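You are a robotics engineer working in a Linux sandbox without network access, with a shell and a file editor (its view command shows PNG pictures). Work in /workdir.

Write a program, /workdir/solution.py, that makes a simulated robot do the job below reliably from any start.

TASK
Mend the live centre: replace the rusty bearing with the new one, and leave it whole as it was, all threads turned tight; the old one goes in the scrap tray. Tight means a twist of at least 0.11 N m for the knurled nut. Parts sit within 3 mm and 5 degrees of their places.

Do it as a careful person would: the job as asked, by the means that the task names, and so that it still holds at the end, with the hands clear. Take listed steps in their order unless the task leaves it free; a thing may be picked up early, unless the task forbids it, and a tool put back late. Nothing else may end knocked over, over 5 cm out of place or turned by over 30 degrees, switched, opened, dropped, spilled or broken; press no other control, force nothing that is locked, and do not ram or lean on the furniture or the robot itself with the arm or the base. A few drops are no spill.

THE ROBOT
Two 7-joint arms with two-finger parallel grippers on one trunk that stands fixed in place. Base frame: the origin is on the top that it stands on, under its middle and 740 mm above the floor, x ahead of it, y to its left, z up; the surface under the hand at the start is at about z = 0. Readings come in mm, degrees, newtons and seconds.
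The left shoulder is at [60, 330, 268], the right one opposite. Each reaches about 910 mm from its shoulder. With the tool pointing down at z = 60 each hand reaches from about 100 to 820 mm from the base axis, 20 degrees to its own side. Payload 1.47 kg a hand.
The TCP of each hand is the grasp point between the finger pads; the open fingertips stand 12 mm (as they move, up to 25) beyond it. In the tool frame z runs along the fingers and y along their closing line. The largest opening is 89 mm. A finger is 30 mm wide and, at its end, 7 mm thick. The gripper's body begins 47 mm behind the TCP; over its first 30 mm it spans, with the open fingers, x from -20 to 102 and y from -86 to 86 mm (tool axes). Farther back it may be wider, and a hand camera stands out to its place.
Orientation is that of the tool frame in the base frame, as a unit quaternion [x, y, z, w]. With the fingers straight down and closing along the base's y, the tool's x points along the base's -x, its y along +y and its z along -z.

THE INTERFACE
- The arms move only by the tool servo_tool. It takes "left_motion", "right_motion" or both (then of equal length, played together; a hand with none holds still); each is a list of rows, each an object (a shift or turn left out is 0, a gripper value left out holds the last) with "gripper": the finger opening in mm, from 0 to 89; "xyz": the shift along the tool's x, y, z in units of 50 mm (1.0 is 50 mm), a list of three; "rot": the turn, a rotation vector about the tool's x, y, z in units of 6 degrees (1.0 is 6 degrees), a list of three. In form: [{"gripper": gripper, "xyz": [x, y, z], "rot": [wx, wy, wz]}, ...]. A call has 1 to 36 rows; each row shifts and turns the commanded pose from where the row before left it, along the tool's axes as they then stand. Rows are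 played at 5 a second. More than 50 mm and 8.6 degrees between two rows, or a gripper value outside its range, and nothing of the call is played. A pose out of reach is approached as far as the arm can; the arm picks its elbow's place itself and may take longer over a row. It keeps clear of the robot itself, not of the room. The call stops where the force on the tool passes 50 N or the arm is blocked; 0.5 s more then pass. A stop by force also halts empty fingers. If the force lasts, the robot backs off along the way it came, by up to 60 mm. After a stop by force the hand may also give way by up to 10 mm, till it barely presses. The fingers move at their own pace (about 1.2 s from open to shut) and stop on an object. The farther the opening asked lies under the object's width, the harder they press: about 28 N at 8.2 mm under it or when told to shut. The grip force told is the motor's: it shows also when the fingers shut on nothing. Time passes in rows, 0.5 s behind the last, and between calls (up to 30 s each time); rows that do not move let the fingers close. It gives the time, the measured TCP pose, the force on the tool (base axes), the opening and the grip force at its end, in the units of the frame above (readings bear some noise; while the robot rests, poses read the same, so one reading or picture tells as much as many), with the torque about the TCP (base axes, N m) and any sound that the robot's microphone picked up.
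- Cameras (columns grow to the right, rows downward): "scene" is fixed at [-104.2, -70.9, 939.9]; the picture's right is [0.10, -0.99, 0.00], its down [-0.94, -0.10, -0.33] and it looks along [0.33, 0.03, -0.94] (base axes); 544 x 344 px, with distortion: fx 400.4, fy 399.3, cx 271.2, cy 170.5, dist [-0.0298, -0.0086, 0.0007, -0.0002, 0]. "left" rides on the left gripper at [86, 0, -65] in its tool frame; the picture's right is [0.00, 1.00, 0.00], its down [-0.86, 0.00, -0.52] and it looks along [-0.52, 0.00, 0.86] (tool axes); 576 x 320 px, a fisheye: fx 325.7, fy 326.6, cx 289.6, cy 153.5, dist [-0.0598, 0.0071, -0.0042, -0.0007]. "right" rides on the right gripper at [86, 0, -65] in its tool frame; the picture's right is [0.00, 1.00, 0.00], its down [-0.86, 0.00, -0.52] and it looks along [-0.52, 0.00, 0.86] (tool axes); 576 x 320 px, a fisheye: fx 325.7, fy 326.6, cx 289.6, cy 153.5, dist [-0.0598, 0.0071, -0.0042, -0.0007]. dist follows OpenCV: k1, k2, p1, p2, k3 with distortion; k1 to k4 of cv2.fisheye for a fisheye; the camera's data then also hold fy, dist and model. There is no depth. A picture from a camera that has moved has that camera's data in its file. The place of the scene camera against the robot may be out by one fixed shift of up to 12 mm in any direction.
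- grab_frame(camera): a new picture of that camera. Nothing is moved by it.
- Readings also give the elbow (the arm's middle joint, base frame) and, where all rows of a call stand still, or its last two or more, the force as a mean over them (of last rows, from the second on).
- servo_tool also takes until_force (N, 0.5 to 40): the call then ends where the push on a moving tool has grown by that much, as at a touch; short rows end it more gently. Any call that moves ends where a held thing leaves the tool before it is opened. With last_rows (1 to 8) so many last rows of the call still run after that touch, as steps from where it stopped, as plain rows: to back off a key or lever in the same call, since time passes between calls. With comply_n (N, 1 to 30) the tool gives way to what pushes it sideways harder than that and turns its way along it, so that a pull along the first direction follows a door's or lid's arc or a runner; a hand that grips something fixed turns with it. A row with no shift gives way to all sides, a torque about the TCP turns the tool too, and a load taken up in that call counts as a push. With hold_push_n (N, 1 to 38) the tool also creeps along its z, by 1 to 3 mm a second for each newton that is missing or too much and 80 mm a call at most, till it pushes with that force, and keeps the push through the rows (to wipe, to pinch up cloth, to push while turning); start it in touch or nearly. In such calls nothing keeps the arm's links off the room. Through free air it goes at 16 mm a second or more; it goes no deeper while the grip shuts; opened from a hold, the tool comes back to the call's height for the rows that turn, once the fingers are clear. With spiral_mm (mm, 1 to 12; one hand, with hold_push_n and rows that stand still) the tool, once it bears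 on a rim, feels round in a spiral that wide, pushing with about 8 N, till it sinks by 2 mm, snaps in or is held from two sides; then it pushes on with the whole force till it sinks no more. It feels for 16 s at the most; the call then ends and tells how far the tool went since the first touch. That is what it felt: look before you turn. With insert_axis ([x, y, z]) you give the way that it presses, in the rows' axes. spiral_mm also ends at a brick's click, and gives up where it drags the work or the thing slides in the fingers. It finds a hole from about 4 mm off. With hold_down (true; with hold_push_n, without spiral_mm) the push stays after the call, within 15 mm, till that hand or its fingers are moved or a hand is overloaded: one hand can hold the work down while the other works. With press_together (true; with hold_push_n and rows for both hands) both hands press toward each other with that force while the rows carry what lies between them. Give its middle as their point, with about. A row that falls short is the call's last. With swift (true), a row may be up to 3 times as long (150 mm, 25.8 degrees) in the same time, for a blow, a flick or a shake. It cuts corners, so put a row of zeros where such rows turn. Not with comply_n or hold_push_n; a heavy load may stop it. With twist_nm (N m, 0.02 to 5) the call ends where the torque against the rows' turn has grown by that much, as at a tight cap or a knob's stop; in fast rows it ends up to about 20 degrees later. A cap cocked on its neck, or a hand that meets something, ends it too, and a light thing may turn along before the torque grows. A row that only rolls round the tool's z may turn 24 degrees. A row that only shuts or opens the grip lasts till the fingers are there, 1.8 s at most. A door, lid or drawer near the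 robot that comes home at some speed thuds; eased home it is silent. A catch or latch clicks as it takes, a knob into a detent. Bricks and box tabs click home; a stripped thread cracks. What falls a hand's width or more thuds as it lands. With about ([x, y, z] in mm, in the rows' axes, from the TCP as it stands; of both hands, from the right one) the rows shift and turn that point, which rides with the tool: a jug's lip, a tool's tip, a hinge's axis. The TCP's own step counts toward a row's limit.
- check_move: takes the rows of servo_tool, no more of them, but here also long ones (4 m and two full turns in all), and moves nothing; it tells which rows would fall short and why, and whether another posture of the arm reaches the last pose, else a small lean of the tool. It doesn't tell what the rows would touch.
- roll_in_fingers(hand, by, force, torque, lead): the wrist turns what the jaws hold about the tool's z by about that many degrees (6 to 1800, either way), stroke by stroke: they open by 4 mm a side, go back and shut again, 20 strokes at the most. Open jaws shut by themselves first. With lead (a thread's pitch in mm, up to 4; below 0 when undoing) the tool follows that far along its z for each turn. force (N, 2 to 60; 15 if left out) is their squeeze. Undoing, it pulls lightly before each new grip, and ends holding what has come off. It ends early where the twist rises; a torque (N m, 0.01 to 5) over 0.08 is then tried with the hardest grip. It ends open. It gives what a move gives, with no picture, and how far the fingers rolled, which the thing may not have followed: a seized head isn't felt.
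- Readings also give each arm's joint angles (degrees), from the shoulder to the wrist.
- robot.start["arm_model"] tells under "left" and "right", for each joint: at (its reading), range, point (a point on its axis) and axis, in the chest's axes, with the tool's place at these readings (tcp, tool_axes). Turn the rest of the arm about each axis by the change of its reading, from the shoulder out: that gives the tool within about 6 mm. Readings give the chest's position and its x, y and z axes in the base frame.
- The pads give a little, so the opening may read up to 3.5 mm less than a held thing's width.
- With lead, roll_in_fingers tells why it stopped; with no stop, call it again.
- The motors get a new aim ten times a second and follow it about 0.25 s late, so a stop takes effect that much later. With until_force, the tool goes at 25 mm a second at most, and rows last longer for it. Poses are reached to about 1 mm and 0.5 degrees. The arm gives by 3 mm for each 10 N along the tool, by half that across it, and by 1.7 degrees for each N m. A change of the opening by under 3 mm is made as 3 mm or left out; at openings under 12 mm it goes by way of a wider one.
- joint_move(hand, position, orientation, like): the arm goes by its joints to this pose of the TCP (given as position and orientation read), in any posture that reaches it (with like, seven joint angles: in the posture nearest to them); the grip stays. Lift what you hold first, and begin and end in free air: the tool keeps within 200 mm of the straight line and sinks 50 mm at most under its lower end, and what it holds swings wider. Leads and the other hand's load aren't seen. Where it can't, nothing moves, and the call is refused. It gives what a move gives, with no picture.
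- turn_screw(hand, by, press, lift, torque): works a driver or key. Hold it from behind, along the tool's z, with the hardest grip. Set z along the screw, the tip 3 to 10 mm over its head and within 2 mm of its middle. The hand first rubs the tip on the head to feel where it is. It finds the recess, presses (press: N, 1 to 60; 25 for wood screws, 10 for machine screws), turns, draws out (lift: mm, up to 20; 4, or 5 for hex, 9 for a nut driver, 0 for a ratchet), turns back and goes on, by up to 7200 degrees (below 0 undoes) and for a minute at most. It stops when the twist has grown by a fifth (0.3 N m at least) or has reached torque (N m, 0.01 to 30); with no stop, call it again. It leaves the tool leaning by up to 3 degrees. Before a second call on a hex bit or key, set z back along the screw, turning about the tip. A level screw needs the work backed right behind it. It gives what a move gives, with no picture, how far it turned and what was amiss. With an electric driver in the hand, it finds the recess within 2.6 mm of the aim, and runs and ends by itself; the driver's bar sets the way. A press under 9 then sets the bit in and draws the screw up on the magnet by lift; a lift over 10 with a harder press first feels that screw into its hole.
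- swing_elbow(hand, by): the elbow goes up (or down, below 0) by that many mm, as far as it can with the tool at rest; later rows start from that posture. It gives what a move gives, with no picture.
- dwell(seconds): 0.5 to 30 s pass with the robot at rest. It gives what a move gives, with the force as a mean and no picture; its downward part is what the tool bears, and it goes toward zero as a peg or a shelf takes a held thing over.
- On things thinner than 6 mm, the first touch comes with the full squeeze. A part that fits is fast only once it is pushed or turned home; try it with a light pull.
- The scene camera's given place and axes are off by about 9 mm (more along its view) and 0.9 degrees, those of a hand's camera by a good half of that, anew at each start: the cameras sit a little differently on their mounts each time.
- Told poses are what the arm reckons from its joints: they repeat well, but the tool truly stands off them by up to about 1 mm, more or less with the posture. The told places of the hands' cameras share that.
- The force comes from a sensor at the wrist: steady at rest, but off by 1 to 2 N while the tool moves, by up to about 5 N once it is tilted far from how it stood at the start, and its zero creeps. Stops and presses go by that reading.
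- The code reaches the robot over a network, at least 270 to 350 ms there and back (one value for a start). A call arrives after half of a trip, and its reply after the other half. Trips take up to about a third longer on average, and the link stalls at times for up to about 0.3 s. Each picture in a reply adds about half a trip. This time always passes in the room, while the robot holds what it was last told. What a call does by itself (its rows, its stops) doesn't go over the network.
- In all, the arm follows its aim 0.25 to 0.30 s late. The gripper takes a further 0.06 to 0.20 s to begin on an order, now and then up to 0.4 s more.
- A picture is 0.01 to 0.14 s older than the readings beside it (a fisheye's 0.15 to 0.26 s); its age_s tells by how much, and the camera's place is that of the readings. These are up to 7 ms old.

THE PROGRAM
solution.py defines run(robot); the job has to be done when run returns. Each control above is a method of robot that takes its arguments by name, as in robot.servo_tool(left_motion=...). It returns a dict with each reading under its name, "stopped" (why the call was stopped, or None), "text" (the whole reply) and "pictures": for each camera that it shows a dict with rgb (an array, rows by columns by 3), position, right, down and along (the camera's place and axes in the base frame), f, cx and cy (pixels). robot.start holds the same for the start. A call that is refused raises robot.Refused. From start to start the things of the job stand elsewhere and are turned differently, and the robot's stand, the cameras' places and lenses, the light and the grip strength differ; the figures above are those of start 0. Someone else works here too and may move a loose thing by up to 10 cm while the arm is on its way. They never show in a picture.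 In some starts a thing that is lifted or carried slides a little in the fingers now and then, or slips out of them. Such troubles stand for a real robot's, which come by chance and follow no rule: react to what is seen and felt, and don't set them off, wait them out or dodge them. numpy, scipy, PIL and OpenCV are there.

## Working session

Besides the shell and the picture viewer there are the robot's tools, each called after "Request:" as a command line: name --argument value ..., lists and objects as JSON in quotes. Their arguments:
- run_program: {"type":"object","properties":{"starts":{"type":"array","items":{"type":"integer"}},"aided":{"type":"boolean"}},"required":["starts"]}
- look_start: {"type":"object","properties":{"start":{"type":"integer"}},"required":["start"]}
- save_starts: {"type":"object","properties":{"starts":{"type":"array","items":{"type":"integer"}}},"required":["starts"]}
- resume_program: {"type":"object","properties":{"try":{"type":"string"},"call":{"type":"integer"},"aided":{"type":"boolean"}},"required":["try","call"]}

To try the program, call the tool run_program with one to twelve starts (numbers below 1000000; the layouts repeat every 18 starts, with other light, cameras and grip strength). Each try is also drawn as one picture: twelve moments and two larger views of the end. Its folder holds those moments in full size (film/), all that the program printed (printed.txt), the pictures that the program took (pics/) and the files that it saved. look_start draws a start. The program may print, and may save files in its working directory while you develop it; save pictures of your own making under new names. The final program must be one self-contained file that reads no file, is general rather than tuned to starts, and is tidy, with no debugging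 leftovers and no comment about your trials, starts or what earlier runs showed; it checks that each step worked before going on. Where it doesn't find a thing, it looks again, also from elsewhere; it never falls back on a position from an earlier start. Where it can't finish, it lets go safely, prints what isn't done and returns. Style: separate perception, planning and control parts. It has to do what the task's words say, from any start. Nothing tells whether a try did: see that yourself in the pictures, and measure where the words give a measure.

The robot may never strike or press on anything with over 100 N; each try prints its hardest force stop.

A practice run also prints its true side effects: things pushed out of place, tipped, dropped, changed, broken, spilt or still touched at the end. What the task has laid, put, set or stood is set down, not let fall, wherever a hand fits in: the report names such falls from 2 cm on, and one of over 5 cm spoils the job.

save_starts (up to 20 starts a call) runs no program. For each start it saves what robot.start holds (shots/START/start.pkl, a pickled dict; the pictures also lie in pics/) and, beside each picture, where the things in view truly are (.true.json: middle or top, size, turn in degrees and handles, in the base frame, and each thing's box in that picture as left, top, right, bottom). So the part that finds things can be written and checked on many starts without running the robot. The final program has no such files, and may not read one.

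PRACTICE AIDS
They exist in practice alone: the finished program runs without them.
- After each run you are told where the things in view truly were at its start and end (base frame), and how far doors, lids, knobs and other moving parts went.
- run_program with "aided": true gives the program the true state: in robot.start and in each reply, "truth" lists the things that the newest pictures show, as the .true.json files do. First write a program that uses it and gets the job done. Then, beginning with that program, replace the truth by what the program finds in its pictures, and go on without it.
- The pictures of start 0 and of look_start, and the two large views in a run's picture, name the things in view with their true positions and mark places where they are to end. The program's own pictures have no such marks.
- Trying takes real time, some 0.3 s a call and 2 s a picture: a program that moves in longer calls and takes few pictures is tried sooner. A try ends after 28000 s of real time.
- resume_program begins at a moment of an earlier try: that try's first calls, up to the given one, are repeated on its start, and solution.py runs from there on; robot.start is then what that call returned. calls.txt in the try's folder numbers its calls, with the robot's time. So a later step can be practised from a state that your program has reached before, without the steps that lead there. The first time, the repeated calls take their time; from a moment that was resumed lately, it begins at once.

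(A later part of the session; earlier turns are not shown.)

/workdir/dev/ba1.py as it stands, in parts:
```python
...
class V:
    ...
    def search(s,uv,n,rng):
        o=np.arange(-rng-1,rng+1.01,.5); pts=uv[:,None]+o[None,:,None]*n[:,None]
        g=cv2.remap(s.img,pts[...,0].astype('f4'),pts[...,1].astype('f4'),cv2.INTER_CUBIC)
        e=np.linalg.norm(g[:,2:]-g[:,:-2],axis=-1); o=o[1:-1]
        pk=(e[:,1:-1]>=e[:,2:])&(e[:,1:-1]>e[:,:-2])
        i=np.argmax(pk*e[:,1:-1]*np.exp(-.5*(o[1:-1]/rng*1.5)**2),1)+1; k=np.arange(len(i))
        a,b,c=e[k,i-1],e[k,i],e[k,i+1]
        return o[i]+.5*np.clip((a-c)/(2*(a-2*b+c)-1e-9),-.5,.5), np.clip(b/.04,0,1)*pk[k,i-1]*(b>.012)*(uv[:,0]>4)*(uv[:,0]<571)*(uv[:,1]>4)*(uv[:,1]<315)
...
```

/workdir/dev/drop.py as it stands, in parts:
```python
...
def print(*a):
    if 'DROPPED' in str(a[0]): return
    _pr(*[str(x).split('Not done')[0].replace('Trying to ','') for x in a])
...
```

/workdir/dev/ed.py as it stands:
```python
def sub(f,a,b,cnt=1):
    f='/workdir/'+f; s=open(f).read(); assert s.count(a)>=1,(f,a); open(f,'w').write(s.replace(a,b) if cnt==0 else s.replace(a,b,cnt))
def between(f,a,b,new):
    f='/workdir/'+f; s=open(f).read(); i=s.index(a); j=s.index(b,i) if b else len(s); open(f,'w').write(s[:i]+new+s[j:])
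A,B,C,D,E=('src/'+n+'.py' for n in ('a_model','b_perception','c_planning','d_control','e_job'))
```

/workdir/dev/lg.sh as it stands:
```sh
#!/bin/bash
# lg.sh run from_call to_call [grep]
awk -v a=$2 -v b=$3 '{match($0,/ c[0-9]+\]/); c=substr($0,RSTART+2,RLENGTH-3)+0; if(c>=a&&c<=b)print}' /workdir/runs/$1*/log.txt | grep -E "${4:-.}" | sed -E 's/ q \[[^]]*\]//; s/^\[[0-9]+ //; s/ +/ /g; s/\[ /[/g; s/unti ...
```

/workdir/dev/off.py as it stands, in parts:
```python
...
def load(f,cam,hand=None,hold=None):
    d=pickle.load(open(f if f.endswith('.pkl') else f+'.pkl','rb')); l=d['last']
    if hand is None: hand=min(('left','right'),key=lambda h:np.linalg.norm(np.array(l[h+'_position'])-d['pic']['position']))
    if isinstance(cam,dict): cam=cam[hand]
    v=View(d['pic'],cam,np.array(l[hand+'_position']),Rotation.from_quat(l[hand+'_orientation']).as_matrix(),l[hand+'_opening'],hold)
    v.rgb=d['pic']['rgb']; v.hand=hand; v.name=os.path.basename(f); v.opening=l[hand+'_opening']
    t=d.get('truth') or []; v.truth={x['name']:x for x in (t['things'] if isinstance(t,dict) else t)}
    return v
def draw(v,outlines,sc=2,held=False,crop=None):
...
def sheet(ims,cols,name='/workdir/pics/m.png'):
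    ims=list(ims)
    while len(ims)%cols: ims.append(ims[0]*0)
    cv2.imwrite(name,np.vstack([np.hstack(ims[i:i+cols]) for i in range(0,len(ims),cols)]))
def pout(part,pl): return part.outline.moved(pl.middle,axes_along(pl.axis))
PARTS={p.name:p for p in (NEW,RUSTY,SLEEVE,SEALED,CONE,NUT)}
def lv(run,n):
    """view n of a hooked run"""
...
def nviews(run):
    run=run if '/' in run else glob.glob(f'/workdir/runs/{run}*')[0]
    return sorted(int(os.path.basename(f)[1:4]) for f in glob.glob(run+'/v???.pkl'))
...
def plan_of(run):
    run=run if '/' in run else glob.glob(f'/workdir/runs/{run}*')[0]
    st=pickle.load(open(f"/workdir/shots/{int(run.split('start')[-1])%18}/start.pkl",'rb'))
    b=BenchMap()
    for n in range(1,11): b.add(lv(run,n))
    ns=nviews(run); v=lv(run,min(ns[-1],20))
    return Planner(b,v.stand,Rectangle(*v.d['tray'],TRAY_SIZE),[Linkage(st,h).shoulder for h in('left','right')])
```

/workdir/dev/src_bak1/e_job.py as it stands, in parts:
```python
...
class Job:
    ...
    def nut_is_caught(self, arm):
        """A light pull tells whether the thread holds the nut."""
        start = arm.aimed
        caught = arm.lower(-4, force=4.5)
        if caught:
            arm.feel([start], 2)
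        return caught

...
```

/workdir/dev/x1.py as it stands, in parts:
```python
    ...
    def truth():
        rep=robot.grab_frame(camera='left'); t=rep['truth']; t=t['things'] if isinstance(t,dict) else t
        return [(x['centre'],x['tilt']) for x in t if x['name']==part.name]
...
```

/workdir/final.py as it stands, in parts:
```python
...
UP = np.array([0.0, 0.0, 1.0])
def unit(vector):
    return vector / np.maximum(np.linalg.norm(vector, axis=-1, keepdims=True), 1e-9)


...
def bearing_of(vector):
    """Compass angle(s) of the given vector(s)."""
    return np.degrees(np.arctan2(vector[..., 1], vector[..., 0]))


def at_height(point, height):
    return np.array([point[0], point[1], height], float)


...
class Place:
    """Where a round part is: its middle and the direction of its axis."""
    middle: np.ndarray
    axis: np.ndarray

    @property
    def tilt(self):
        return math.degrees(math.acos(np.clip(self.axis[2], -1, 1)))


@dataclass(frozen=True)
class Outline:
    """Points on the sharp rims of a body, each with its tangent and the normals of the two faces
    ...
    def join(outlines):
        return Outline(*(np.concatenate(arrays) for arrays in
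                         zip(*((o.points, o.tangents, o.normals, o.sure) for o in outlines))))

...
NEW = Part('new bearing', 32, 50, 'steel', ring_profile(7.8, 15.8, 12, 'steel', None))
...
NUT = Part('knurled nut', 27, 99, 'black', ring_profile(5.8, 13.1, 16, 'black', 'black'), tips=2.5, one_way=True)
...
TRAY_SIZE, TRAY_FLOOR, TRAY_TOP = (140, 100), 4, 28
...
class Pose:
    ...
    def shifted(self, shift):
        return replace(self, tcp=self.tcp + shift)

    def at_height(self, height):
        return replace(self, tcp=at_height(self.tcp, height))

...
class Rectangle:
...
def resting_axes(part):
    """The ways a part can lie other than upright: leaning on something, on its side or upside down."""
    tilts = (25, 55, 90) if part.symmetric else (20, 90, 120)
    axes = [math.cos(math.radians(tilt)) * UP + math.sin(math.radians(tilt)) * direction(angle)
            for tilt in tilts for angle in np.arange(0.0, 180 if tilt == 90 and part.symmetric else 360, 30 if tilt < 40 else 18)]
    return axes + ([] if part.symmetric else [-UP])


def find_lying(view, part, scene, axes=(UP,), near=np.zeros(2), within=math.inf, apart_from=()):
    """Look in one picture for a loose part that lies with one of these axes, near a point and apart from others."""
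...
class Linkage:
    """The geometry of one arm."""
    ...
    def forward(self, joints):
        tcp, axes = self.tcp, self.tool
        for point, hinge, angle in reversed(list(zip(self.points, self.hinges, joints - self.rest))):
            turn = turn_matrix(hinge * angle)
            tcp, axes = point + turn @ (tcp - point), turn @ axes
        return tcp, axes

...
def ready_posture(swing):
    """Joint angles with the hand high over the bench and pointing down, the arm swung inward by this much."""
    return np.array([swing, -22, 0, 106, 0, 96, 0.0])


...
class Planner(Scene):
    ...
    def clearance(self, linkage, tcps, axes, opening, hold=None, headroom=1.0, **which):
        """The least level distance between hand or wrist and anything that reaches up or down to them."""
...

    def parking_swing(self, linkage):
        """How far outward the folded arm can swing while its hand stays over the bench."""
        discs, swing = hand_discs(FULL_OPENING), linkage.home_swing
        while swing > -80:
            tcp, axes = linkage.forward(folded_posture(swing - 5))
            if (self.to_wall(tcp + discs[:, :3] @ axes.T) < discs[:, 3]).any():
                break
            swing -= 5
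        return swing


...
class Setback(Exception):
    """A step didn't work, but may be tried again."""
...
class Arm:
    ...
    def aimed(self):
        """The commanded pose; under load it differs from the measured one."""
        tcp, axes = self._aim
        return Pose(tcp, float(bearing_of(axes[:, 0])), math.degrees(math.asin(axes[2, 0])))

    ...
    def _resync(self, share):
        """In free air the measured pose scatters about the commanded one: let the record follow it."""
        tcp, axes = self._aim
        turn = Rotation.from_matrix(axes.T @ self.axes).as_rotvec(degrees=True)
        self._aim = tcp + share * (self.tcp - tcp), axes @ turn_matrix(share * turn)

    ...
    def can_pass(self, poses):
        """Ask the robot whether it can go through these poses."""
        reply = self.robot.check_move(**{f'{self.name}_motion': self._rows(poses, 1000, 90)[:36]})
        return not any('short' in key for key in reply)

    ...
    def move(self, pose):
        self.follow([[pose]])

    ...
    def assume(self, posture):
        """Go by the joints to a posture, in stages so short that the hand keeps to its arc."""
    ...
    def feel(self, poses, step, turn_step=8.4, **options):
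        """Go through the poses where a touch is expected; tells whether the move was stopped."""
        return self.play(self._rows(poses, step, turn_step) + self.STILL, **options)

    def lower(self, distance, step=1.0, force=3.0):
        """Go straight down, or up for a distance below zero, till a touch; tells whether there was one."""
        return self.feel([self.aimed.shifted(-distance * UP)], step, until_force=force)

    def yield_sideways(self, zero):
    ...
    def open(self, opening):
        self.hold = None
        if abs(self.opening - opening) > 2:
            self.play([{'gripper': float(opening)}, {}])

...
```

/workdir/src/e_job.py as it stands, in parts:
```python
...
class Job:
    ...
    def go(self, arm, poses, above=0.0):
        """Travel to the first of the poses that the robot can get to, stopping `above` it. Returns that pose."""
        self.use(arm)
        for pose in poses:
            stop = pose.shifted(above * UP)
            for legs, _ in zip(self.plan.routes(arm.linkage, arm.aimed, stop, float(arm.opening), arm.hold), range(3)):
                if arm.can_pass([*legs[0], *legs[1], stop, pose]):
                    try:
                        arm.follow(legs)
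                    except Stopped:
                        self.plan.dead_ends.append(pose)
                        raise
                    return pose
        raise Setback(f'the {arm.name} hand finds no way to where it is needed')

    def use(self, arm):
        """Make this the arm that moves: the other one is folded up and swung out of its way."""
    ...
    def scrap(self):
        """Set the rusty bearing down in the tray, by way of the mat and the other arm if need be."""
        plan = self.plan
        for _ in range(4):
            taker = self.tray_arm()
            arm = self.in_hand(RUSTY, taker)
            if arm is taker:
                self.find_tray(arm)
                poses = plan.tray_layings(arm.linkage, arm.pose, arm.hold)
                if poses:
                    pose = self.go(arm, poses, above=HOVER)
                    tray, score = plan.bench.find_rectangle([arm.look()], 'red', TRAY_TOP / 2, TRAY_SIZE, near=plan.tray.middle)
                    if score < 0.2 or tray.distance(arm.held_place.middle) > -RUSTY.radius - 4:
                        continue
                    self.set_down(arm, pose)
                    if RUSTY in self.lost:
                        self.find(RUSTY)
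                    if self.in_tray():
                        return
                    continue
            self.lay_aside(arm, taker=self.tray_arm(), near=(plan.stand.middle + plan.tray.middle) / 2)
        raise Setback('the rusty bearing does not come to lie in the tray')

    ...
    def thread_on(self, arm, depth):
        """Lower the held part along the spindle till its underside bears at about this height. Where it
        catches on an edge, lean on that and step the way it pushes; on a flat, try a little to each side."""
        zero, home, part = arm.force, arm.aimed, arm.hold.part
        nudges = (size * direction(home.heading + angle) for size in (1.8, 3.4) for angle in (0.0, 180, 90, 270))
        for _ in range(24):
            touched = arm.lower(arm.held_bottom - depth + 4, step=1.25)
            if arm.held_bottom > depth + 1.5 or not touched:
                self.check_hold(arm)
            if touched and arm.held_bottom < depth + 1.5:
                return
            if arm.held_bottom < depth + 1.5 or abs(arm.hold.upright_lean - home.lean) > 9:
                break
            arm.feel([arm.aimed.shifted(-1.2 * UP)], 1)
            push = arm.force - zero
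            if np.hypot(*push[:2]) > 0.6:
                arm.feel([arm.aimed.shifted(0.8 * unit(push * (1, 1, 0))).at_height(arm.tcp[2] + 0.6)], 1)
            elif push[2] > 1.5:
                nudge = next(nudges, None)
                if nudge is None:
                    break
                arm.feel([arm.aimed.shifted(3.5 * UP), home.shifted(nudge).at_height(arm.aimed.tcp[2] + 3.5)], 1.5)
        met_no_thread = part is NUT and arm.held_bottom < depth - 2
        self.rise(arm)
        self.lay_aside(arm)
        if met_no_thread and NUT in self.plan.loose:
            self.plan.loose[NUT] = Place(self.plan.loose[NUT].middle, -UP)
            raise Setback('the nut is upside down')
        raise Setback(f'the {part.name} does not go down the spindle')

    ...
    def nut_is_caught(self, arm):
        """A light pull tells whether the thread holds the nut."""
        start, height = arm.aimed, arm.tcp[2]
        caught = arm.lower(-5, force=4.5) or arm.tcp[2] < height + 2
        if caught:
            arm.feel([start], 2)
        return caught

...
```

```bash
cd /workdir && cat > dev/flip.py <<'E'
exec(open('dev/off.py').read())
st=pickle.load(open('shots/14/start.pkl','rb'))
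print(st['arm_model']['right']['range'])
L=Linkage(st,'right'); print(L.shoulder,L.home_swing)
plan=plan_of('024_start14')
for q in ([83,71,-56,46,-118,-80,94],[101,39,-52,91,-148,-67,154],[2,53,57,111,-138,8,86],[144,30,-90,140,-138,-48,84]):
    q=np.array(q,float); print('from',q)
    for j in np.linspace(q,ready_posture(L.home_swing),9):
        t,a=L.forward(j); print('  ',t.round(),a[:,2].round(2),plan.clearance(L,t,a,48).round())
E
python3 dev/flip.py; grep -h "check:" runs/02[0-4]*/log.txt | sed -E 's/.*\(row [0-9]+: //; s/; short.*//' | sort | uniq -c | sort -rn | head; for r in runs/018* runs/020* runs/021* runs/022* runs/023* runs/024*; do echo -n "$r "; grep -oE "servo . .* q \[[^]]*\]" $r/log.txt | sed -E 's/.*q \[ *//; s/\]//' | awk '{if(NR==1||$6<m)m=$6} END{print m}'; done | awk '{printf "%s %s; ",substr($1,6),$2}'
```

```text
[[-175.0, 175.0], [-116.0, 118.0], [-175.0, 175.0], [-3.0, 181.0], [-175.0, 175.0], [-95.0, 178.0], [-175.0, 175.0]]
[  60.03 -329.98  268.  ] 45.87445756264968
from [  83.   71.  -56.   46. -118.  -80.   94.]
   [255. 219.  85.] [-0.1   0.13 -0.99] 56.0
   [316. 324. 183.] [-0.    0.65 -0.76] 78.0
   [414. 364. 328.] [ 0.29  0.87 -0.4 ] 195.0
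   [523. 318. 456.] [ 0.63  0.76 -0.16] 139.0
   [602. 214. 524.] [ 0.86  0.48 -0.18] 73.0
   [620. 103. 525.] [ 0.88  0.23 -0.41] 65.0
   [567.  18. 488.] [ 0.7   0.09 -0.71] 115.0
   [453. -37. 448.] [ 0.38  0.05 -0.93] 188.0
   [302. -80. 426.] [-0.  0. -1.] 143.0
from [ 101.   39.  -52.   91. -148.  -67.  154.]
   [230.  86. 152.] [-0.   -0.02 -1.  ] 74.0
   [257. 201. 188.] [ 0.04  0.48 -0.87] 89.0
   [327. 273. 285.] [ 0.27  0.76 -0.59] 81.0
   [423. 269. 391.] [ 0.58  0.73 -0.36] 155.0
   [507. 197. 461.] [ 0.81  0.5  -0.32] 167.0
   [543.  95. 479.] [ 0.85  0.22 -0.47] 143.0
   [515.   6. 459.] [ 0.69  0.04 -0.72] 161.0
   [428. -50. 433.] [ 0.38 -0.01 -0.93] 164.0
   [302. -80. 426.] [-0.  0. -1.] 143.0
from [   2.   53.   57.  111. -138.    8.   86.]
   [331. 221.  88.] [ 0.13  0.76 -0.64] 36.0
   [408. 208.  94.] [ 0.4   0.6  -0.69] 13.0
   [479. 172. 128.] [ 0.62  0.37 -0.69] -26.0
   [527. 119. 184.] [ 0.74  0.12 -0.66] -34.0
   [541.  57. 248.] [ 0.75 -0.12 -0.66] -26.0
   [519.  -1. 306.] [ 0.64 -0.27 -0.71] -9.0
   [466. -46. 350.] [ 0.47 -0.31 -0.83] 164.0
   [391. -70. 385.] [ 0.25 -0.2  -0.95] 147.0
   [302. -80. 426.] [-0.  0. -1.] 143.0
from [ 144.   30.  -90.  140. -138.  -48.   84.]
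   [154. -67.  90.] [ 0.01  0.   -1.  ] 18.0
   [208.  46.  89.] [ 0.15  0.33 -0.93] -15.0
   [291. 123. 133.] [ 0.38  0.48 -0.79] 27.0
   [386. 142. 199.] [ 0.61  0.43 -0.66] 51.0
   [462. 104. 263.] [ 0.74  0.24 -0.63] -9.0
   [494.  37. 311.] [ 0.7   0.03 -0.72] 1.0
   [472. -26. 347.] [ 0.52 -0.08 -0.85] 169.0
   [404. -65. 382.] [ 0.26 -0.07 -0.96] 166.0
   [302. -80. 426.] [-0.  0. -1.] 143.0
     84 joint 6 at its end (1 is at the shoulder)
     62 the arm would meet the robot's body
     31 joint 1, 2 at its end (1 is at the shoulder)
     18 the arm is stretched
      7 the arm would meet the other arm
018_start0 21; 018_start11 -91; 018_start2 20; 018_start6 21; 020_start1 22; 020_start10 25; 020_start13 27; 020_start2 21; 020_start3 25; 020_start7 26; 021_start12 23; 021_start14 106; 021_start15 26; 021_start16 22; 021_start17 21; 021_start4 23; 021_start8 21; 021_start9 13; 022_start14 46; 022_start19 22; 022_start21 -62; 022_start22 27; 022_start24 48; 022_start25 28; 022_start30 44; 022_start35 31; 023_start10 -4; 023_start11 37; 023_start14 22; 023_start2 21; 023_start21 48; 023_start25 27; 024_start10 24; 024_start11 23; 024_start14 -81; 024_start2 19; 024_start3 22; 024_start6 42; 
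```

```bash
cd /workdir && W=220 dev/lg.sh 024_start10 300 326
```

```text
c300] l 15 {'uf': 5} [293.3 -291. 26.5] h-170 l-0.2 F [-0.1 -0.3 -0.1] Tz 0.0 op 47.5 
c301] l 3 [293.4 -291. 26.7] h-170 l0.1 F [-0.1 -0.1 0.2] Tz 0.0 op 31.9 
c302] = learn_hold v57 -> (H[-0.5 -0. 20.5]u-0.2s[-1.1 0.4 20.5]u-0.7 0.82) TRUE[294.0, -291.0, 6.0]t0inhand[-0.6 -0.1 20.7]
c303] l 17 {'uf': 20} [294.1 -291. 86.9] h-170 l0.1 F [-0.2 -0.2 -0.6] Tz 0.0 op 31.9 
c304] l 3 [294.1 -291. 86.7] h-170 l0.1 F [-0.2 -0.2 -0.5] Tz 0.0 op 31.9 
c305] = find_in_hand v58 -> (H[-0.5 -0. 20.5]u-0.2s[-1.1 0.4 20.5]u-0.7 0.72) TRUE[295.0, -291.0, 66.0]t0inhand[-0.9 -0.1 20.7]
c307] l 33 [224. -260.5 147.4] h-59 l-0.4 F [-0.1 -0.3 -0.5] Tz 0.0 op 31.9 
c308] = find_in_hand v59 -> (H[-0.5 -0. 21.9]u-0.2s[-1.1 0.2 21.9]u-0.2 0.88) TRUE[224.0, -260.0, 126.0]t0inhand[-0.3 -0.2 21.4]
c308] = align_stand v59 -> ([224.7 -260.3 -0.4]a90.3 0.87)
c309] l 3 [224.3 -260.6 144.2] h-59 l-0.4 F [-0.1 -0.4 -0.5] Tz 0.0 op 31.9 
c310] l 3 [224.3 -260.6 144.2] h-59 l-0.4 F [0. -0.2 -0.5] Tz 0.0 op 31.7 
c311] l 3 [224.9 -261.4 144.1] h-59 l0.1 F [0. -0.3 -0.5] Tz 0.0 op 31.7 
c312] l 3 [224.9 -259.8 145.1] h-59 l-0.4 F [-0.1 -0.3 -0.4] Tz 0.0 op 31.7 
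c312] > thread_on left 50
c313] l 36 {'uf': 3.0} [225. -260.2 101.4] h-59 l-0.4 F [-0.1 -0.4 -0.5] Tz 0.0 op 31.7 
c314] l 23 {'uf': 3.0} [224.5 -260. 76.6] h-59 l-0.4 F [0.1 -0.6 -0.2] Tz 0.0 op 31.7 
c315] = find_in_hand v60 -> (H[-0.5 -0. 21.9]u-0.2s[-1.1 0.2 21.9]u-0.2 0.89) TRUE[225.0, -260.0, 56.0]t0inhand[0.4 -0.5 20.6]
c316] l 20 {'uf': 20} [224.5 -260.3 148. ] h-59 l-0.3 F [0.1 -0.5 -0.6] Tz 0.0 op 31.7 
c317] l 3 [224.5 -260.3 147.9] h-59 l-0.3 F [0. -0.4 -0.6] Tz 0.0 op 31.7 
c317] > lay_aside left
c319] l 18 [165.3 -56. 89.2] h-60 l-0.5 F [-0.2 -0.4 -0.5] Tz 0.0 op 31.7 
c319] > set_down left [164.7 -56.4 27.9]h-60l-0
c320] = find_in_hand v61 -> (H[-0.5 -0. 21.1]u-0.2s[-1.1 -0.1 21.1]u0.8 0.81) TRUE[165.0, -56.0, 69.0]t1inhand[0. 0.3 20.2]
c321] l 13 {'uf': 5} [165.3 -55.9 37.4] h-60 l0.1 F [-0.1 -0.4 -0.5] Tz 0.0 op 31.7 
c322] l 18 {'uf': 3.0} [165.5 -56.1 26.8] h-60 l0.1 F [0. -0.8 0.4] Tz 0.0 op 31.7 STOP14 force on the to 
c323] l 2 [165.5 -56. 26.8] h-60 l0.1 F [-0.1 -0.4 0.1] Tz 0.0 op 48.0 
c324] l 4 [165.9 -56.2 83. ] h-60 l-0.3 F [0. -0.5 -0.3] Tz 0.0 op 48.0 
c325] = find_lying v62 new bearing -> (P[165.6 -55.7 6. ]t0@-68 1.00) TRUE[165.0, -56.0, 6.0]t0
c325] !! fit the new bearing: the new bearing does not go down the spindle.
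c325] > line_up new bearing
c325] > pick new bearing left
```

```bash
cd /workdir && cp -r src dev/src_bak2 && cat > /tmp/e1.py <<'E'
exec(open('dev/ed.py').read())
sub(D,'''        return self.feel([self.aimed.shifted(-distance * UP)], step, until_force=force)
''','''        goal = self.aimed.shifted(-distance * UP)
        stopped = self.feel([goal], step, until_force=force)
        if (self.tcp[2] - goal.tcp[2]) * np.sign(distance) > 2.2:  # a touch in the last row is not told as a stop
            self._resync(1)
            return True
        return stopped
''')
sub(D,'''    @property
    def held_place(self):''','''    @property
    def bent_back(self):
        """Whether the wrist has gone over to its other side, where it has little range."""
        return self.joints[5] < 0 or abs(self.joints[4]) > 110

    @property
    def held_place(self):''')
sub(C,'''    def parking_swing(self, linkage):''','''    def roomy_posture(self, linkage, joints, opening, hold):
        """The ready posture that the arm gets to from these joint angles with the most room."""
        def room(posture):
            tcps, axes = map(np.array, zip(*map(linkage.forward, np.linspace(joints, posture, 12))))
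            return self.clearance(linkage, tcps, axes, opening, hold, headroom=30).min()

        return max((ready_posture(linkage.home_swing + turn) for turn in (0, -15, 15, -30, 30)), key=room)

    def parking_swing(self, linkage):''')
sub(E,'''        self.use(arm)
        for pose in poses:
            stop''','''        self.use(arm)
        if arm.bent_back:
            self.straighten(arm)
        for pose in poses:
            stop''')
sub(E,'''        raise Setback(f'the {arm.name} hand finds no way to where it is needed')
''','''        if poses:
            self.straighten(arm)
        raise Setback(f'the {arm.name} hand finds no way to where it is needed')

    def straighten(self, arm):
        """Rise as far as the arm can, and bring its joints back to their usual posture."""
        rises = (arm.aimed.at_height(height) for height in (300, 240, 180, 130) if height > arm.tcp[2])
        arm.move(next((pose for pose in rises if arm.can_pass([pose])), arm.aimed))
        arm.assume(self.plan.roomy_posture(arm.linkage, arm.joints, float(arm.opening), arm.hold))
''')
sub(E,"arm.lower(arm.held_bottom - depth + 4, step=1.25)","arm.lower(arm.held_bottom - depth + 6, step=1.25)")
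sub(E,"        start, height = arm.aimed, arm.tcp[2]\n        caught = arm.lower(-5, force=4.5) or arm.tcp[2] < height + 2\n","        start = arm.aimed\n        caught = arm.lower(-5, force=4.5)\n")
E
python3 /tmp/e1.py; grep -h -B1 "nut_is_caught" runs/021*/log.txt runs/020*/log.txt runs/024*/log.txt | grep -A1 "until_force" | sed -E 's/ +/ /g' | grep -v '^--' | head -5;  python3 - <<'E'
import glob,re
# outcome of pulls: rise of the hand against verdict
for f in sorted(glob.glob('/workdir/runs/02[0-4]*/log.txt')):
    L=open(f).read().split('\n'); out=[]
    for i,l in enumerate(L):
        if "'until_force': 4.5" in l:
            z=lambda s: float(re.search(r'\[\s*(-?[\d.]+)\s+(-?[\d.]+)\s+(-?[\d.]+)\s*\] h',s).group(3))
            j=i-1
            while 'servo' not in L[j]: j-=1
            out.append(f"{z(l)-z(L[j]):.1f}{'S' if 'stopped' in l else ''}")
    print(f.split('/')[-2],' '.join(out))
E
```

```text
[315 c110] servo r 6 {'until_force': 4.5} [224.7 39.9 139.6] h176 l0.0 F [-0.5 0.3 -1. ] Tz -0.01 op 27.3 q [ 40 -6 26 138 3 47 -112] 
[315 c110] = nut_is_caught -> False 0.0s
[282 c99] servo l 6 {'until_force': 4.5} [ 225.4 -160.1 138.2] h39 l-0.1 F [-0.2 0.2 -0.1] Tz 0.0 op 27.1 q [ 73 15 -2 114 1 51 110] 
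[282 c99] = nut_is_caught -> False 0.0s
[292 c102] servo r 6 {'until_force': 4.5} [224.9 140.1 137.3] h-179 l-0.2 F [ 2.8 -1. -1.1] Tz -0.01 op 26.5 q [ 25 17 48 118 -16 52 -98] 
020_start1 0.0S 0.0S 2.8 0.0S
020_start10 0.0S 0.0S 0.0S 3.4 0.0S
020_start13 0.0S 0.0S 0.0S 0.0S 0.1S 0.0S 0.0S 0.0S 4.0 0.0S
020_start2 0.0S 0.0S 0.0S 3.4 0.0S
020_start3 0.0S 0.0S 3.9 0.0S
020_start7 0.0S 0.0S 0.0S 2.6 0.0S
021_start12 0.0S 0.0S 0.0S 4.0 0.0S
021_start14 
021_start15 0.0S 0.0S 2.9 -0.1S
021_start16 0.0S 0.0S 1.4 0.0S
021_start17 0.0S 0.0S 3.9 0.0S
021_start4 0.0S 0.0S 2.7 0.0S
021_start8 0.0S 0.0S 2.8 0.0S
021_start9 0.0S 0.0S 2.6
022_start14 0.0S 0.0S 1.7
022_start19 0.0S 0.0S 3.2
022_start21 0.0S 0.0S 2.9
022_start22 0.0S 0.0S 3.1 3.2 3.1 3.0 3.0 3.2
022_start24 0.0S 0.0S 3.1
022_start25 0.0S 0.0S 0.0S 3.8
022_start30 0.0S 0.0S 2.7
022_start35 0.0S 0.0S 3.5
023_start10 0.0S 0.0S 0.0S 3.7 0.0S
023_start11 0.0S 0.0 0.0S 0.0S 0.0S 0.0S 3.8
023_start14 0.0S 0.0S 3.2
023_start2 0.0S 0.0S 2.4
023_start21 0.0S 0.0S 3.6
023_start25 0.1S 0.0S 0.0S 3.6
024_start10 0.0S 0.0S 0.0S 4.3 0.0S
024_start11 0.1S 0.0S 0.0S 0.0S 0.0S 0.0S 0.0S 0.0S 4.8
024_start14 0.0S 0.0S 3.6
024_start2 0.1S 0.0S 4.2 0.0S
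024_start3 0.0S 0.0S 3.5
024_start6 0.0S 0.0S 3.7
```

```bash
cd /workdir && cat runs/024_start3/printed.txt | cut -c1-200 | head -30; grep -n "find_lying\|inspect" runs/024_start3/log.txt | grep "new bearing" | sed -E 's/ +/ /g' | cut -c1-150 | head -60
```

```text
[318 c115] DROP knurled nut at 34 mm leaving
[346 c126]   found P[265.3 310.1   8. ]t0@-174 true [266.0, 311.0, 8.0] 0 d176
[545 c217] DROP new bearing at 12 mm coming
[1010 c370]   found on shaft true [176.0, -126.0, 15.0] 90 d270
[1071 c391] fit the new bearing: the fingers shut to 18 mm, not on the new bearing.
[1427 c496]   found P[ 179.2 -127.9   17.1]t61@166 true [176.0, -126.0, 15.0] 90 d270
[1482 c512] fit the new bearing: the new bearing is no longer where it was.
[1826 c614]   found nothing true [176.0, -126.0, 15.0] 90 d270
[1826 c614] fit the new bearing: the left hand finds no way to where it is needed.
[1858 c623]   found P[ 175.4 -125.2   15.2]t49@148 true [176.0, -126.0, 15.0] 90 d270
[1904 c641] fit the new bearing: the new bearing is no longer where it was.
[2387 c793]   found nothing true [176.0, -126.0, 15.0] 90 d270
[2387 c793] fit the new bearing: the new bearing is nowhere to be seen.
[2387 c793] Stopped: could not fit the new bearing. 
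43:[92 c48] = find_lying v1 new bearing -> (P[384.3 264.9 6. ]t0@-31 0.48) TRUE[230.0, 3.0, 6.0]t0 0.2s
44:[92 c48] = find_lying v2 new bearing -> (P[196.2 185. 16. ]t0@-113 0.33) TRUE[230.0, 3.0, 6.0]t0 0.2s
45:[92 c48] = find_lying v3 new bearing -> (P[237.9 1. 6. ]t0@-148 1.00) TRUE[230.0, 3.0, 6.0]t0 0.2s
46:[92 c48] = find_lying v4 new bearing -> (P[240.3 7.5 6. ]t0@-108 0.87) TRUE[230.0, 3.0, 6.0]t0 0.3s
47:[92 c48] = find_lying v5 new bearing -> (P[237.9 13.1 6. ]t0@-163 0.90) TRUE[230.0, 3.0, 6.0]t0 0.2s
48:[92 c48] = find_lying v6 new bearing -> (P[ 162.4 -549.6 6. ]t0@-62 0.27) TRUE[230.0, 3.0, 6.0]t0 0.2s
49:[92 c48] = find_lying v7 new bearing -> (P[ -68.9 -213.6 6. ]t0@171 0.27) TRUE[230.0, 3.0, 6.0]t0 0.2s
50:[92 c48] = find_lying v8 new bearing -> (P[228.9 2.6 6. ]t0@57 1.00) TRUE[230.0, 3.0, 6.0]t0 0.2s
51:[92 c48] = find_lying v9 new bearing -> (P[228.4 3.4 6. ]t0@50 0.95) TRUE[230.0, 3.0, 6.0]t0 0.3s
52:[92 c48] = find_lying v10 new bearing -> (P[229.5 3.6 6. ]t0@175 1.00) TRUE[230.0, 3.0, 6.0]t0 0.3s
228:[523 c207] = find_lying v41 new bearing -> (P[229.5 2.5 5.9]t0@-90 1.00) TRUE[230.0, 3.0, 6.0]t0 0.1s
247:[559 c225] = find_lying v45 new bearing -> (P[193.3 95.6 16. ]t0@-33 0.35) TRUE[176.0, -126.0, 15.0]t90 0.3s
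248:[559 c225] = find_lying v45 new bearing -> (P[ 173.2 -127.1 15.9]t53@6 0.77) TRUE[176.0, -126.0, 15.0]t90 7.4s
250:[572 c228] = find_lying v46 new bearing -> (P[ 176.8 -131.3 6. ]t0@-136 0.23) TRUE[176.0, -126.0, 15.0]t90 0.1s
251:[572 c228] = find_lying v46 new bearing -> (P[ 167.2 -125.7 16.8]t60@-29 0.66) TRUE[176.0, -126.0, 15.0]t90 0.5s
253:[578 c231] = find_lying v47 new bearing -> (P[ 179.3 -127.1 6. ]t0@-62 0.41) TRUE[176.0, -126.0, 15.0]t90 0.1s
254:[578 c231] = find_lying v47 new bearing -> (P[ 175.8 -129.2 16.8]t52@15 0.76) TRUE[176.0, -126.0, 15.0]t90 0.6s
255:[578 c231] = inspect new bearing -> (P[ 176.4 -129. 15.9]t50@14 0.47) TRUE[176.0, -126.0, 15.0]t90 1.5s
256:[578 c231] = find_lying v45 new bearing -> (P[434.6 115.6 6. ]t0@114 0.36) TRUE[176.0, -126.0, 15.0]t90 0.3s
257:[578 c231] = find_lying v45 new bearing -> (P[445.2 39.4 16.2]t51@34 0.51) TRUE[176.0, -126.0, 15.0]t90 7.4s
259:[592 c234] = find_lying v48 new bearing -> (P[432.5 111.1 6. ]t0@-11 0.45) TRUE[176.0, -126.0, 15.0]t90 0.2s
260:[592 c234] = find_lying v48 new bearing -> (P[438.7 55.5 12.2]t24@39 0.51) TRUE[176.0, -126.0, 15.0]t90 6.2s
263:[609 c238] = find_lying v49 new bearing -> (P[260.2 183.9 16. ]t0@38 0.37) TRUE[176.0, -126.0, 15.0]t90 0.3s
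264:[609 c238] = find_lying v49 new bearing -> (P[386.6 228.6 16.1]t54@6 0.55) TRUE[176.0, -126.0, 15.0]t90 8.6s
266:[624 c241] = find_lying v50 new bearing -> (P[261.1 184. 16. ]t0@130 0.27) TRUE[176.0, -126.0, 15.0]t90 0.4s
267:[624 c241] = find_lying v50 new bearing -> (P[381.6 251.3 16.1]t59@16 0.56) TRUE[176.0, -126.0, 15.0]t90 8.7s
269:[638 c244] = find_lying v51 new bearing -> (P[195. 97.9 16. ]t0@41 0.33) TRUE[176.0, -126.0, 15.0]t90 0.4s
270:[638 c244] = find_lying v51 new bearing -> (P[418.2 139.5 16.3]t53@39 0.50) TRUE[176.0, -126.0, 15.0]t90 8.2s
272:[654 c247] = find_lying v52 new bearing -> (P[428.1 125.8 6. ]t0@16 0.46) TRUE[176.0, -126.0, 15.0]t90 0.3s
273:[654 c247] = find_lying v52 new bearing -> (P[375.8 257.7 12.2]t25@10 0.61) TRUE[176.0, -126.0, 15.0]t90 7.2s
275:[667 c250] = find_lying v53 new bearing -> (P[384.1 269.5 6. ]t0@-36 0.44) TRUE[176.0, -126.0, 15.0]t90 0.1s
276:[667 c250] = find_lying v53 new bearing -> (P[384.1 286.7 16.2]t54@-71 0.55) TRUE[176.0, -126.0, 15.0]t90 0.5s
278:[673 c253] = find_lying v54 new bearing -> (P[387.2 259.6 6. ]t0@-130 0.37) TRUE[176.0, -126.0, 15.0]t90 0.1s
279:[673 c253] = find_lying v54 new bearing -> (P[379. 269.1 16.1]t62@27 0.57) TRUE[176.0, -126.0, 15.0]t90 0.5s
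280:[673 c253] = inspect new bearing -> (P[374.5 258.7 14.8]t33@16 0.31) TRUE[176.0, -126.0, 15.0]t90 1.5s
281:[673 c253] = find_lying v52 new bearing -> (P[428.1 125.8 6. ]t0@16 0.46) TRUE[176.0, -126.0, 15.0]t90 0.3s
282:[673 c253] = find_lying v52 new bearing -> (P[423.4 294.6 16.6]t101@95 0.40) TRUE[176.0, -126.0, 15.0]t90 6.6s
290:[708 c266] = find_lying v55 new bearing -> (P[260.8 183.7 16. ]t0@56 0.49) TRUE[176.0, -126.0, 15.0]t90 0.3s
291:[708 c266] = find_lying v55 new bearing -> (P[421.4 116.8 16.3]t64@15 0.00) TRUE[176.0, -126.0, 15.0]t90 5.8s
292:[708 c266] = find_lying v56 new bearing -> (P[ 163.2 -553.7 6.1]t0@-149 0.42) TRUE[176.0, -126.0, 15.0]t90 0.2s
293:[708 c266] = find_lying v56 new bearing -> (P[422.5 129.6 16.4]t55@15 0.42) TRUE[176.0, -126.0, 15.0]t90 4.7s
294:[708 c266] = find_lying v57 new bearing -> (P[-30.1 326. 6. ]t0@34 0.32) TRUE[176.0, -126.0, 15.0]t90 0.2s
295:[708 c266] = find_lying v57 new bearing -> (P[ 134.7 -541.3 12.6]t24@-76 0.55) TRUE[176.0, -126.0, 15.0]t90 3.3s
296:[708 c266] = find_lying v58 new bearing -> (P[ -36.9 -327.4 6. ]t0@17 0.49) TRUE[176.0, -126.0, 15.0]t90 0.2s
297:[708 c266] = find_lying v58 new bearing -> (P[ 494.7 -108.4 16.2]t54@24 0.49) TRUE[176.0, -126.0, 15.0]t90 3.9s
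298:[708 c266] = find_lying v59 new bearing -> (P[432.1 126.5 6. ]t0@-179 0.37) TRUE[176.0, -126.0, 15.0]t90 0.2s
299:[708 c266] = find_lying v59 new bearing -> (P[ 139.6 -541.3 12.6]t24@-85 0.53) TRUE[176.0, -126.0, 15.0]t90 4.7s
307:[758 c279] = find_lying v60 new bearing -> (P[262.6 80.4 16. ]t0@82 0.52) TRUE[176.0, -126.0, 15.0]t90 0.2s
308:[758 c279] = find_lying v60 new bearing -> (P[185.3 281.6 16.2]t88@170 0.77) TRUE[176.0, -126.0, 15.0]t90 2.6s
310:[769 c282] = find_lying v65 new bearing -> (None 0.00) TRUE[176.0, -126.0, 15.0]t90 0.0s
311:[769 c282] = find_lying v65 new bearing -> (None 0.00) TRUE[176.0, -126.0, 15.0]t90 0.0s
312:[769 c282] = inspect new bearing -> (None 0.00) TRUE[176.0, -126.0, 15.0]t90 0.4s
313:[769 c282] = find_lying v60 new bearing -> (P[262.6 80.4 16. ]t0@82 0.52) TRUE[176.0, -126.0, 15.0]t90 0.1s
314:[769 c282] = find_lying v60 new bearing -> (P[200.7 73.6 25.6]t53@89 0.49) TRUE[176.0, -126.0, 15.0]t90 2.4s
315:[769 c282] = find_lying v61 new bearing -> (P[266.2 82.2 16. ]t0@101 0.62) TRUE[176.0, -126.0, 15.0]t90 0.2s
316:[769 c282] = find_lying v61 new bearing -> (P[210.4 76.2 25.6]t59@98 0.64) TRUE[176.0, -126.0, 15.0]t90 2.9s
318:[780 c285] = find_lying v66 new bearing -> (P[254.9 114.4 16. ]t0@113 0.00) TRUE[176.0, -126.0, 15.0]t90 0.1s
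319:[780 c285] = find_lying v66 new bearing -> (P[255.7 85.1 15.7]t90@89 0.38) TRUE[176.0, -126.0, 15.0]t90 2.3s
320:[780 c285] = inspect new bearing -> (P[255.7 85.1 15.7]t90@89 0.38) TRUE[176.0, -126.0, 15.0]t90 2.5s
321:[780 c285] = find_lying v61 new bearing -> (P[195.1 82.1 16. ]t0@106 0.50) TRUE[176.0, -126.0, 15.0]t90 0.2s
```

```bash
cd /workdir && cat > dev/t1.py <<'E'
exec(open('dev/off.py').read())
ims=[]
for run,part,ns in (('024_start3',NEW,(45,46,47)),):
    for n in ns:
        v=lv(run,n); t=v.truth[part.name]; print(t)
        ims.append(draw(v,[],5,crop=(t['centre'],180)))
import re
for run,part in (('024_start11',NUT),):
    ns=[int(m.group(1)) for m in re.finditer(r'find_lying v(\d+) knurled nut -> \(P\[ *1[23]\d\.\d* +1[23]\d',open(f'runs/{run}/log.txt').read())]
    ns=sorted(set(ns)); print(ns)
    for n in ns[:3]:
        v=lv(run,n); t=v.truth[part.name]; print(t)
        ims.append(draw(v,[],5,crop=(t['centre'],180)))
sheet(ims,3)
E
python3 dev/t1.py
```

```text
{'name': 'new bearing', 'centre': [176.0, -126.0, 15.0], 'size': [32.0, 32.0, 12.0], 'yaw': -104.0, 'tilt': 90, 'foot_top_z': [-4.0, 35.0]}
{'name': 'new bearing', 'centre': [176.0, -126.0, 15.0], 'size': [32.0, 32.0, 12.0], 'yaw': -104.0, 'tilt': 90, 'foot_top_z': [-4.0, 35.0]}
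{'name': 'new bearing', 'centre': [176.0, -126.0, 15.0], 'size': [32.0, 32.0, 12.0], 'yaw': -104.0, 'tilt': 90, 'foot_top_z': [-4.0, 35.0]}
[21, 22, 23]
{'name': 'knurled nut', 'centre': [135.0, 128.0, 13.0], 'size': [27.0, 27.0, 16.0], 'yaw': -49.0, 'tilt': 90, 'foot_top_z': [-3.0, 30.0]}
{'name': 'knurled nut', 'centre': [135.0, 128.0, 13.0], 'size': [27.0, 27.0, 16.0], 'yaw': -49.0, 'tilt': 90, 'foot_top_z': [-3.0, 30.0]}
{'name': 'knurled nut', 'centre': [135.0, 128.0, 13.0], 'size': [27.0, 27.0, 16.0], 'yaw': -49.0, 'tilt': 90, 'foot_top_z': [-3.0, 30.0]}
```

View /workdir/pics/m.png

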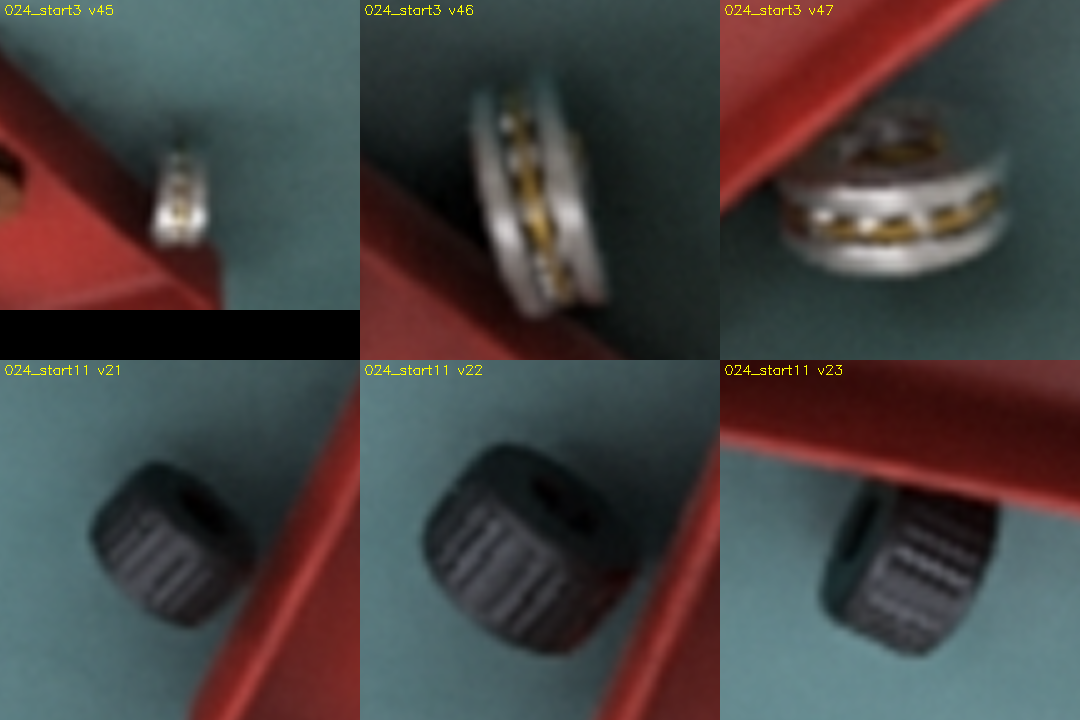

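```bash
cd /workdir && cat > dev/tset.py <<'E'
exec(open('dev/off.py').read())
out={}
for run in sorted(glob.glob('/workdir/runs/0[12]*')):
    if not os.path.exists(run+'/log.txt'): continue
    for n in nviews(run):
        d=pickle.load(open(f'{run}/v{n:03d}.pkl','rb'))
        if 'stand' not in d or 'mat' not in d: continue
        t=d.get('truth') or []; t=t['things'] if isinstance(t,dict) else t
        for x in t:
            if x['name'] in PARTS and (15<x['tilt']<165 or (x['tilt']>165 and x['name']=='steel cone')) and -5<x['centre'][2]<45 and not d['hold']:
                eye=np.array(d['pic']['position']); r=np.array(x['centre'])-eye
                if np.linalg.norm(r)<300 and unit(r)@np.array(d['pic']['along'])>0.85:
                    out.setdefault((os.path.basename(run),x['name'],tuple(np.round(np.array(x['centre'])/8)),round(x['tilt']/15)),[]).append((n,x['centre'],x['tilt']))
cases=[(k[0],k[1],[a[0] for a in v],v[0][1],v[0][2]) for k,v in out.items()]
pickle.dump(cases,open('dev/tset.pkl','wb'))
for c in cases: print(c[0],c[1],c[2][:8],c[3],c[4])
E
python3 dev/tset.py
```

```text
018_start11 brass sleeve [57, 58, 59, 60] [423.0, -36.0, 12.0] 90
022_start14 knurled nut [57, 119, 152, 153, 183] [468.0, 125.0, 13.0] 27
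022_start21 knurled nut [26, 27, 28] [5.0, 519.0, 14.0] 90
023_start10 brass sleeve [64, 65, 66, 67, 68] [254.0, -189.0, 13.0] 134
023_start11 knurled nut [23, 24, 25, 26, 27, 28, 29, 30] [140.0, 132.0, 14.0] 90
023_start2 knurled nut [87, 88, 89, 91, 101, 109, 110, 112] [370.0, 308.0, 26.0] 90
023_start25 brass sleeve [41, 42, 190] [456.0, 773.0, 12.0] 90
024_start11 knurled nut [21, 22, 23, 24, 25, 28, 29, 38] [135.0, 128.0, 13.0] 90
024_start14 brass sleeve [37, 38, 39, 40, 41] [241.0, 173.0, 12.0] 90
024_start3 new bearing [46, 47, 89, 90, 108, 109, 121, 122] [176.0, -126.0, 15.0] 90
```

```bash
cd /workdir && cat > dev/t2.py <<'E'
exec(open('dev/off.py').read())
cases=pickle.load(open('dev/tset.pkl','rb'))
f=lambda r: f"{r[0].middle.round(1)} t{r[0].tilt:.0f}@{bearing_of(r[0].axis)%180:.0f} q{r[1]:.2f}" if r[0] else 'None'
ims=[]
def spot(view,part,plan,**where):
    place, quality = find_lying(view, part, plan, **where)
    if quality < 0.88:
        other, oq = find_lying(view, part, plan, resting_axes(part), **where)
        if oq > quality + 0.06: return other, oq
    return place, quality
for run,name,ns,c,tilt in cases:
    if len(sys.argv)>1 and not any(a in run for a in sys.argv[1:]): continue
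    if run in ('022_start14','023_start25'): continue
    plan=plan_of(run); part=PARTS[name]; print(run,name,c,tilt)
    for n in ns[:4]:
        v=lv(run,n); plan.stack=[p for p in v.stack if p is not part]; plan.tray=Rectangle(*v.d['tray'],TRAY_SIZE)
        r=spot(v,part,plan,near=np.array(c),within=45); print('   ',n,f(r),'err',r[0] and np.linalg.norm(r[0].middle-v.truth[name]['centre']).round(1))
        im=draw(v,[pout(part,r[0])] if r[0] else [],4,crop=(c,120)); ims.append(im)
    while len(ims)%4: ims.append(ims[0]*0)
sheet(ims,8)
E
python3 dev/t2.py
```

```text
018_start11 brass sleeve [423.0, -36.0, 12.0] 90
    57 [423.1 -36.5  11.8] t98@128 q0.70 err 0.6
    58 [421.6 -34.6  10.5] t89@127 q0.98 err 2.5
    59 [421.8 -34.5  11.7] t85@126 q0.97 err 2.0
    60 [423.8 -37.5   9.7] t89@127 q1.00 err 2.9
022_start21 knurled nut [5.0, 519.0, 14.0] 90
    26 [  3.8 518.9  11.6] t92@67 q0.92 err 2.6
    27 [  5.1 518.3  12.3] t91@66 q0.88 err 1.9
    28 [  3.1 514.4   7.7] t0@51 q0.81 err 8.0
023_start10 brass sleeve [254.0, -189.0, 13.0] 134
    64 [ 250.6 -190.8   13.8] t56@90 q0.91 err 3.9
    65 [ 253.4 -190.3   13.7] t53@91 q0.91 err 1.6
    66 [ 253.3 -189.7   12.4] t52@91 q0.95 err 1.1
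    67 [ 253.3 -189.5   12.5] t51@87 q0.97 err 1.0
023_start11 knurled nut [140.0, 132.0, 14.0] 90
    23 [141.6 132.5  14.9] t59@140 q0.85 err 1.9
    24 [138.4 130.8  11.8] t91@35 q0.94 err 3.0
    25 [140.9 133.4  12.3] t28@175 q0.84 err 2.4
    26 [139.9 132.3  11.6] t88@34 q0.86 err 2.4
023_start2 knurled nut [370.0, 308.0, 26.0] 90
    87 None err None
    88 None err None
    89 None err None
    91 None err None
024_start11 knurled nut [135.0, 128.0, 13.0] 90
    21 [134.2 125.8   8. ] t0@5 q0.84 err 5.5
    22 [143.1 120.   13.7] t99@148 q0.86 err 11.5
    23 [136.5 130.8  15.4] t57@122 q0.75 err 4.0
    24 [137.1 125.2  13. ] t85@52 q0.88 err 3.5
024_start14 brass sleeve [241.0, 173.0, 12.0] 90
    37 None err None
    38 [240.8 171.8  11.4] t92@85 q0.93 err 1.3
    39 [241.1 171.1  10.5] t95@84 q0.95 err 2.4
    40 [242.2 171.9  10.1] t89@85 q0.80 err 2.5
024_start3 new bearing [176.0, -126.0, 15.0] 90
    46 [ 167.2 -125.7   16.8] t60@151 q0.66 err 9.0
    47 [ 175.8 -129.2   16.8] t52@15 q0.76 err 3.7
    89 [ 178.7 -129.9   16.2] t61@160 q0.68 err 4.9
    90 [ 186.4 -130.4   15.9] t89@164 q0.77 err 11.4
```

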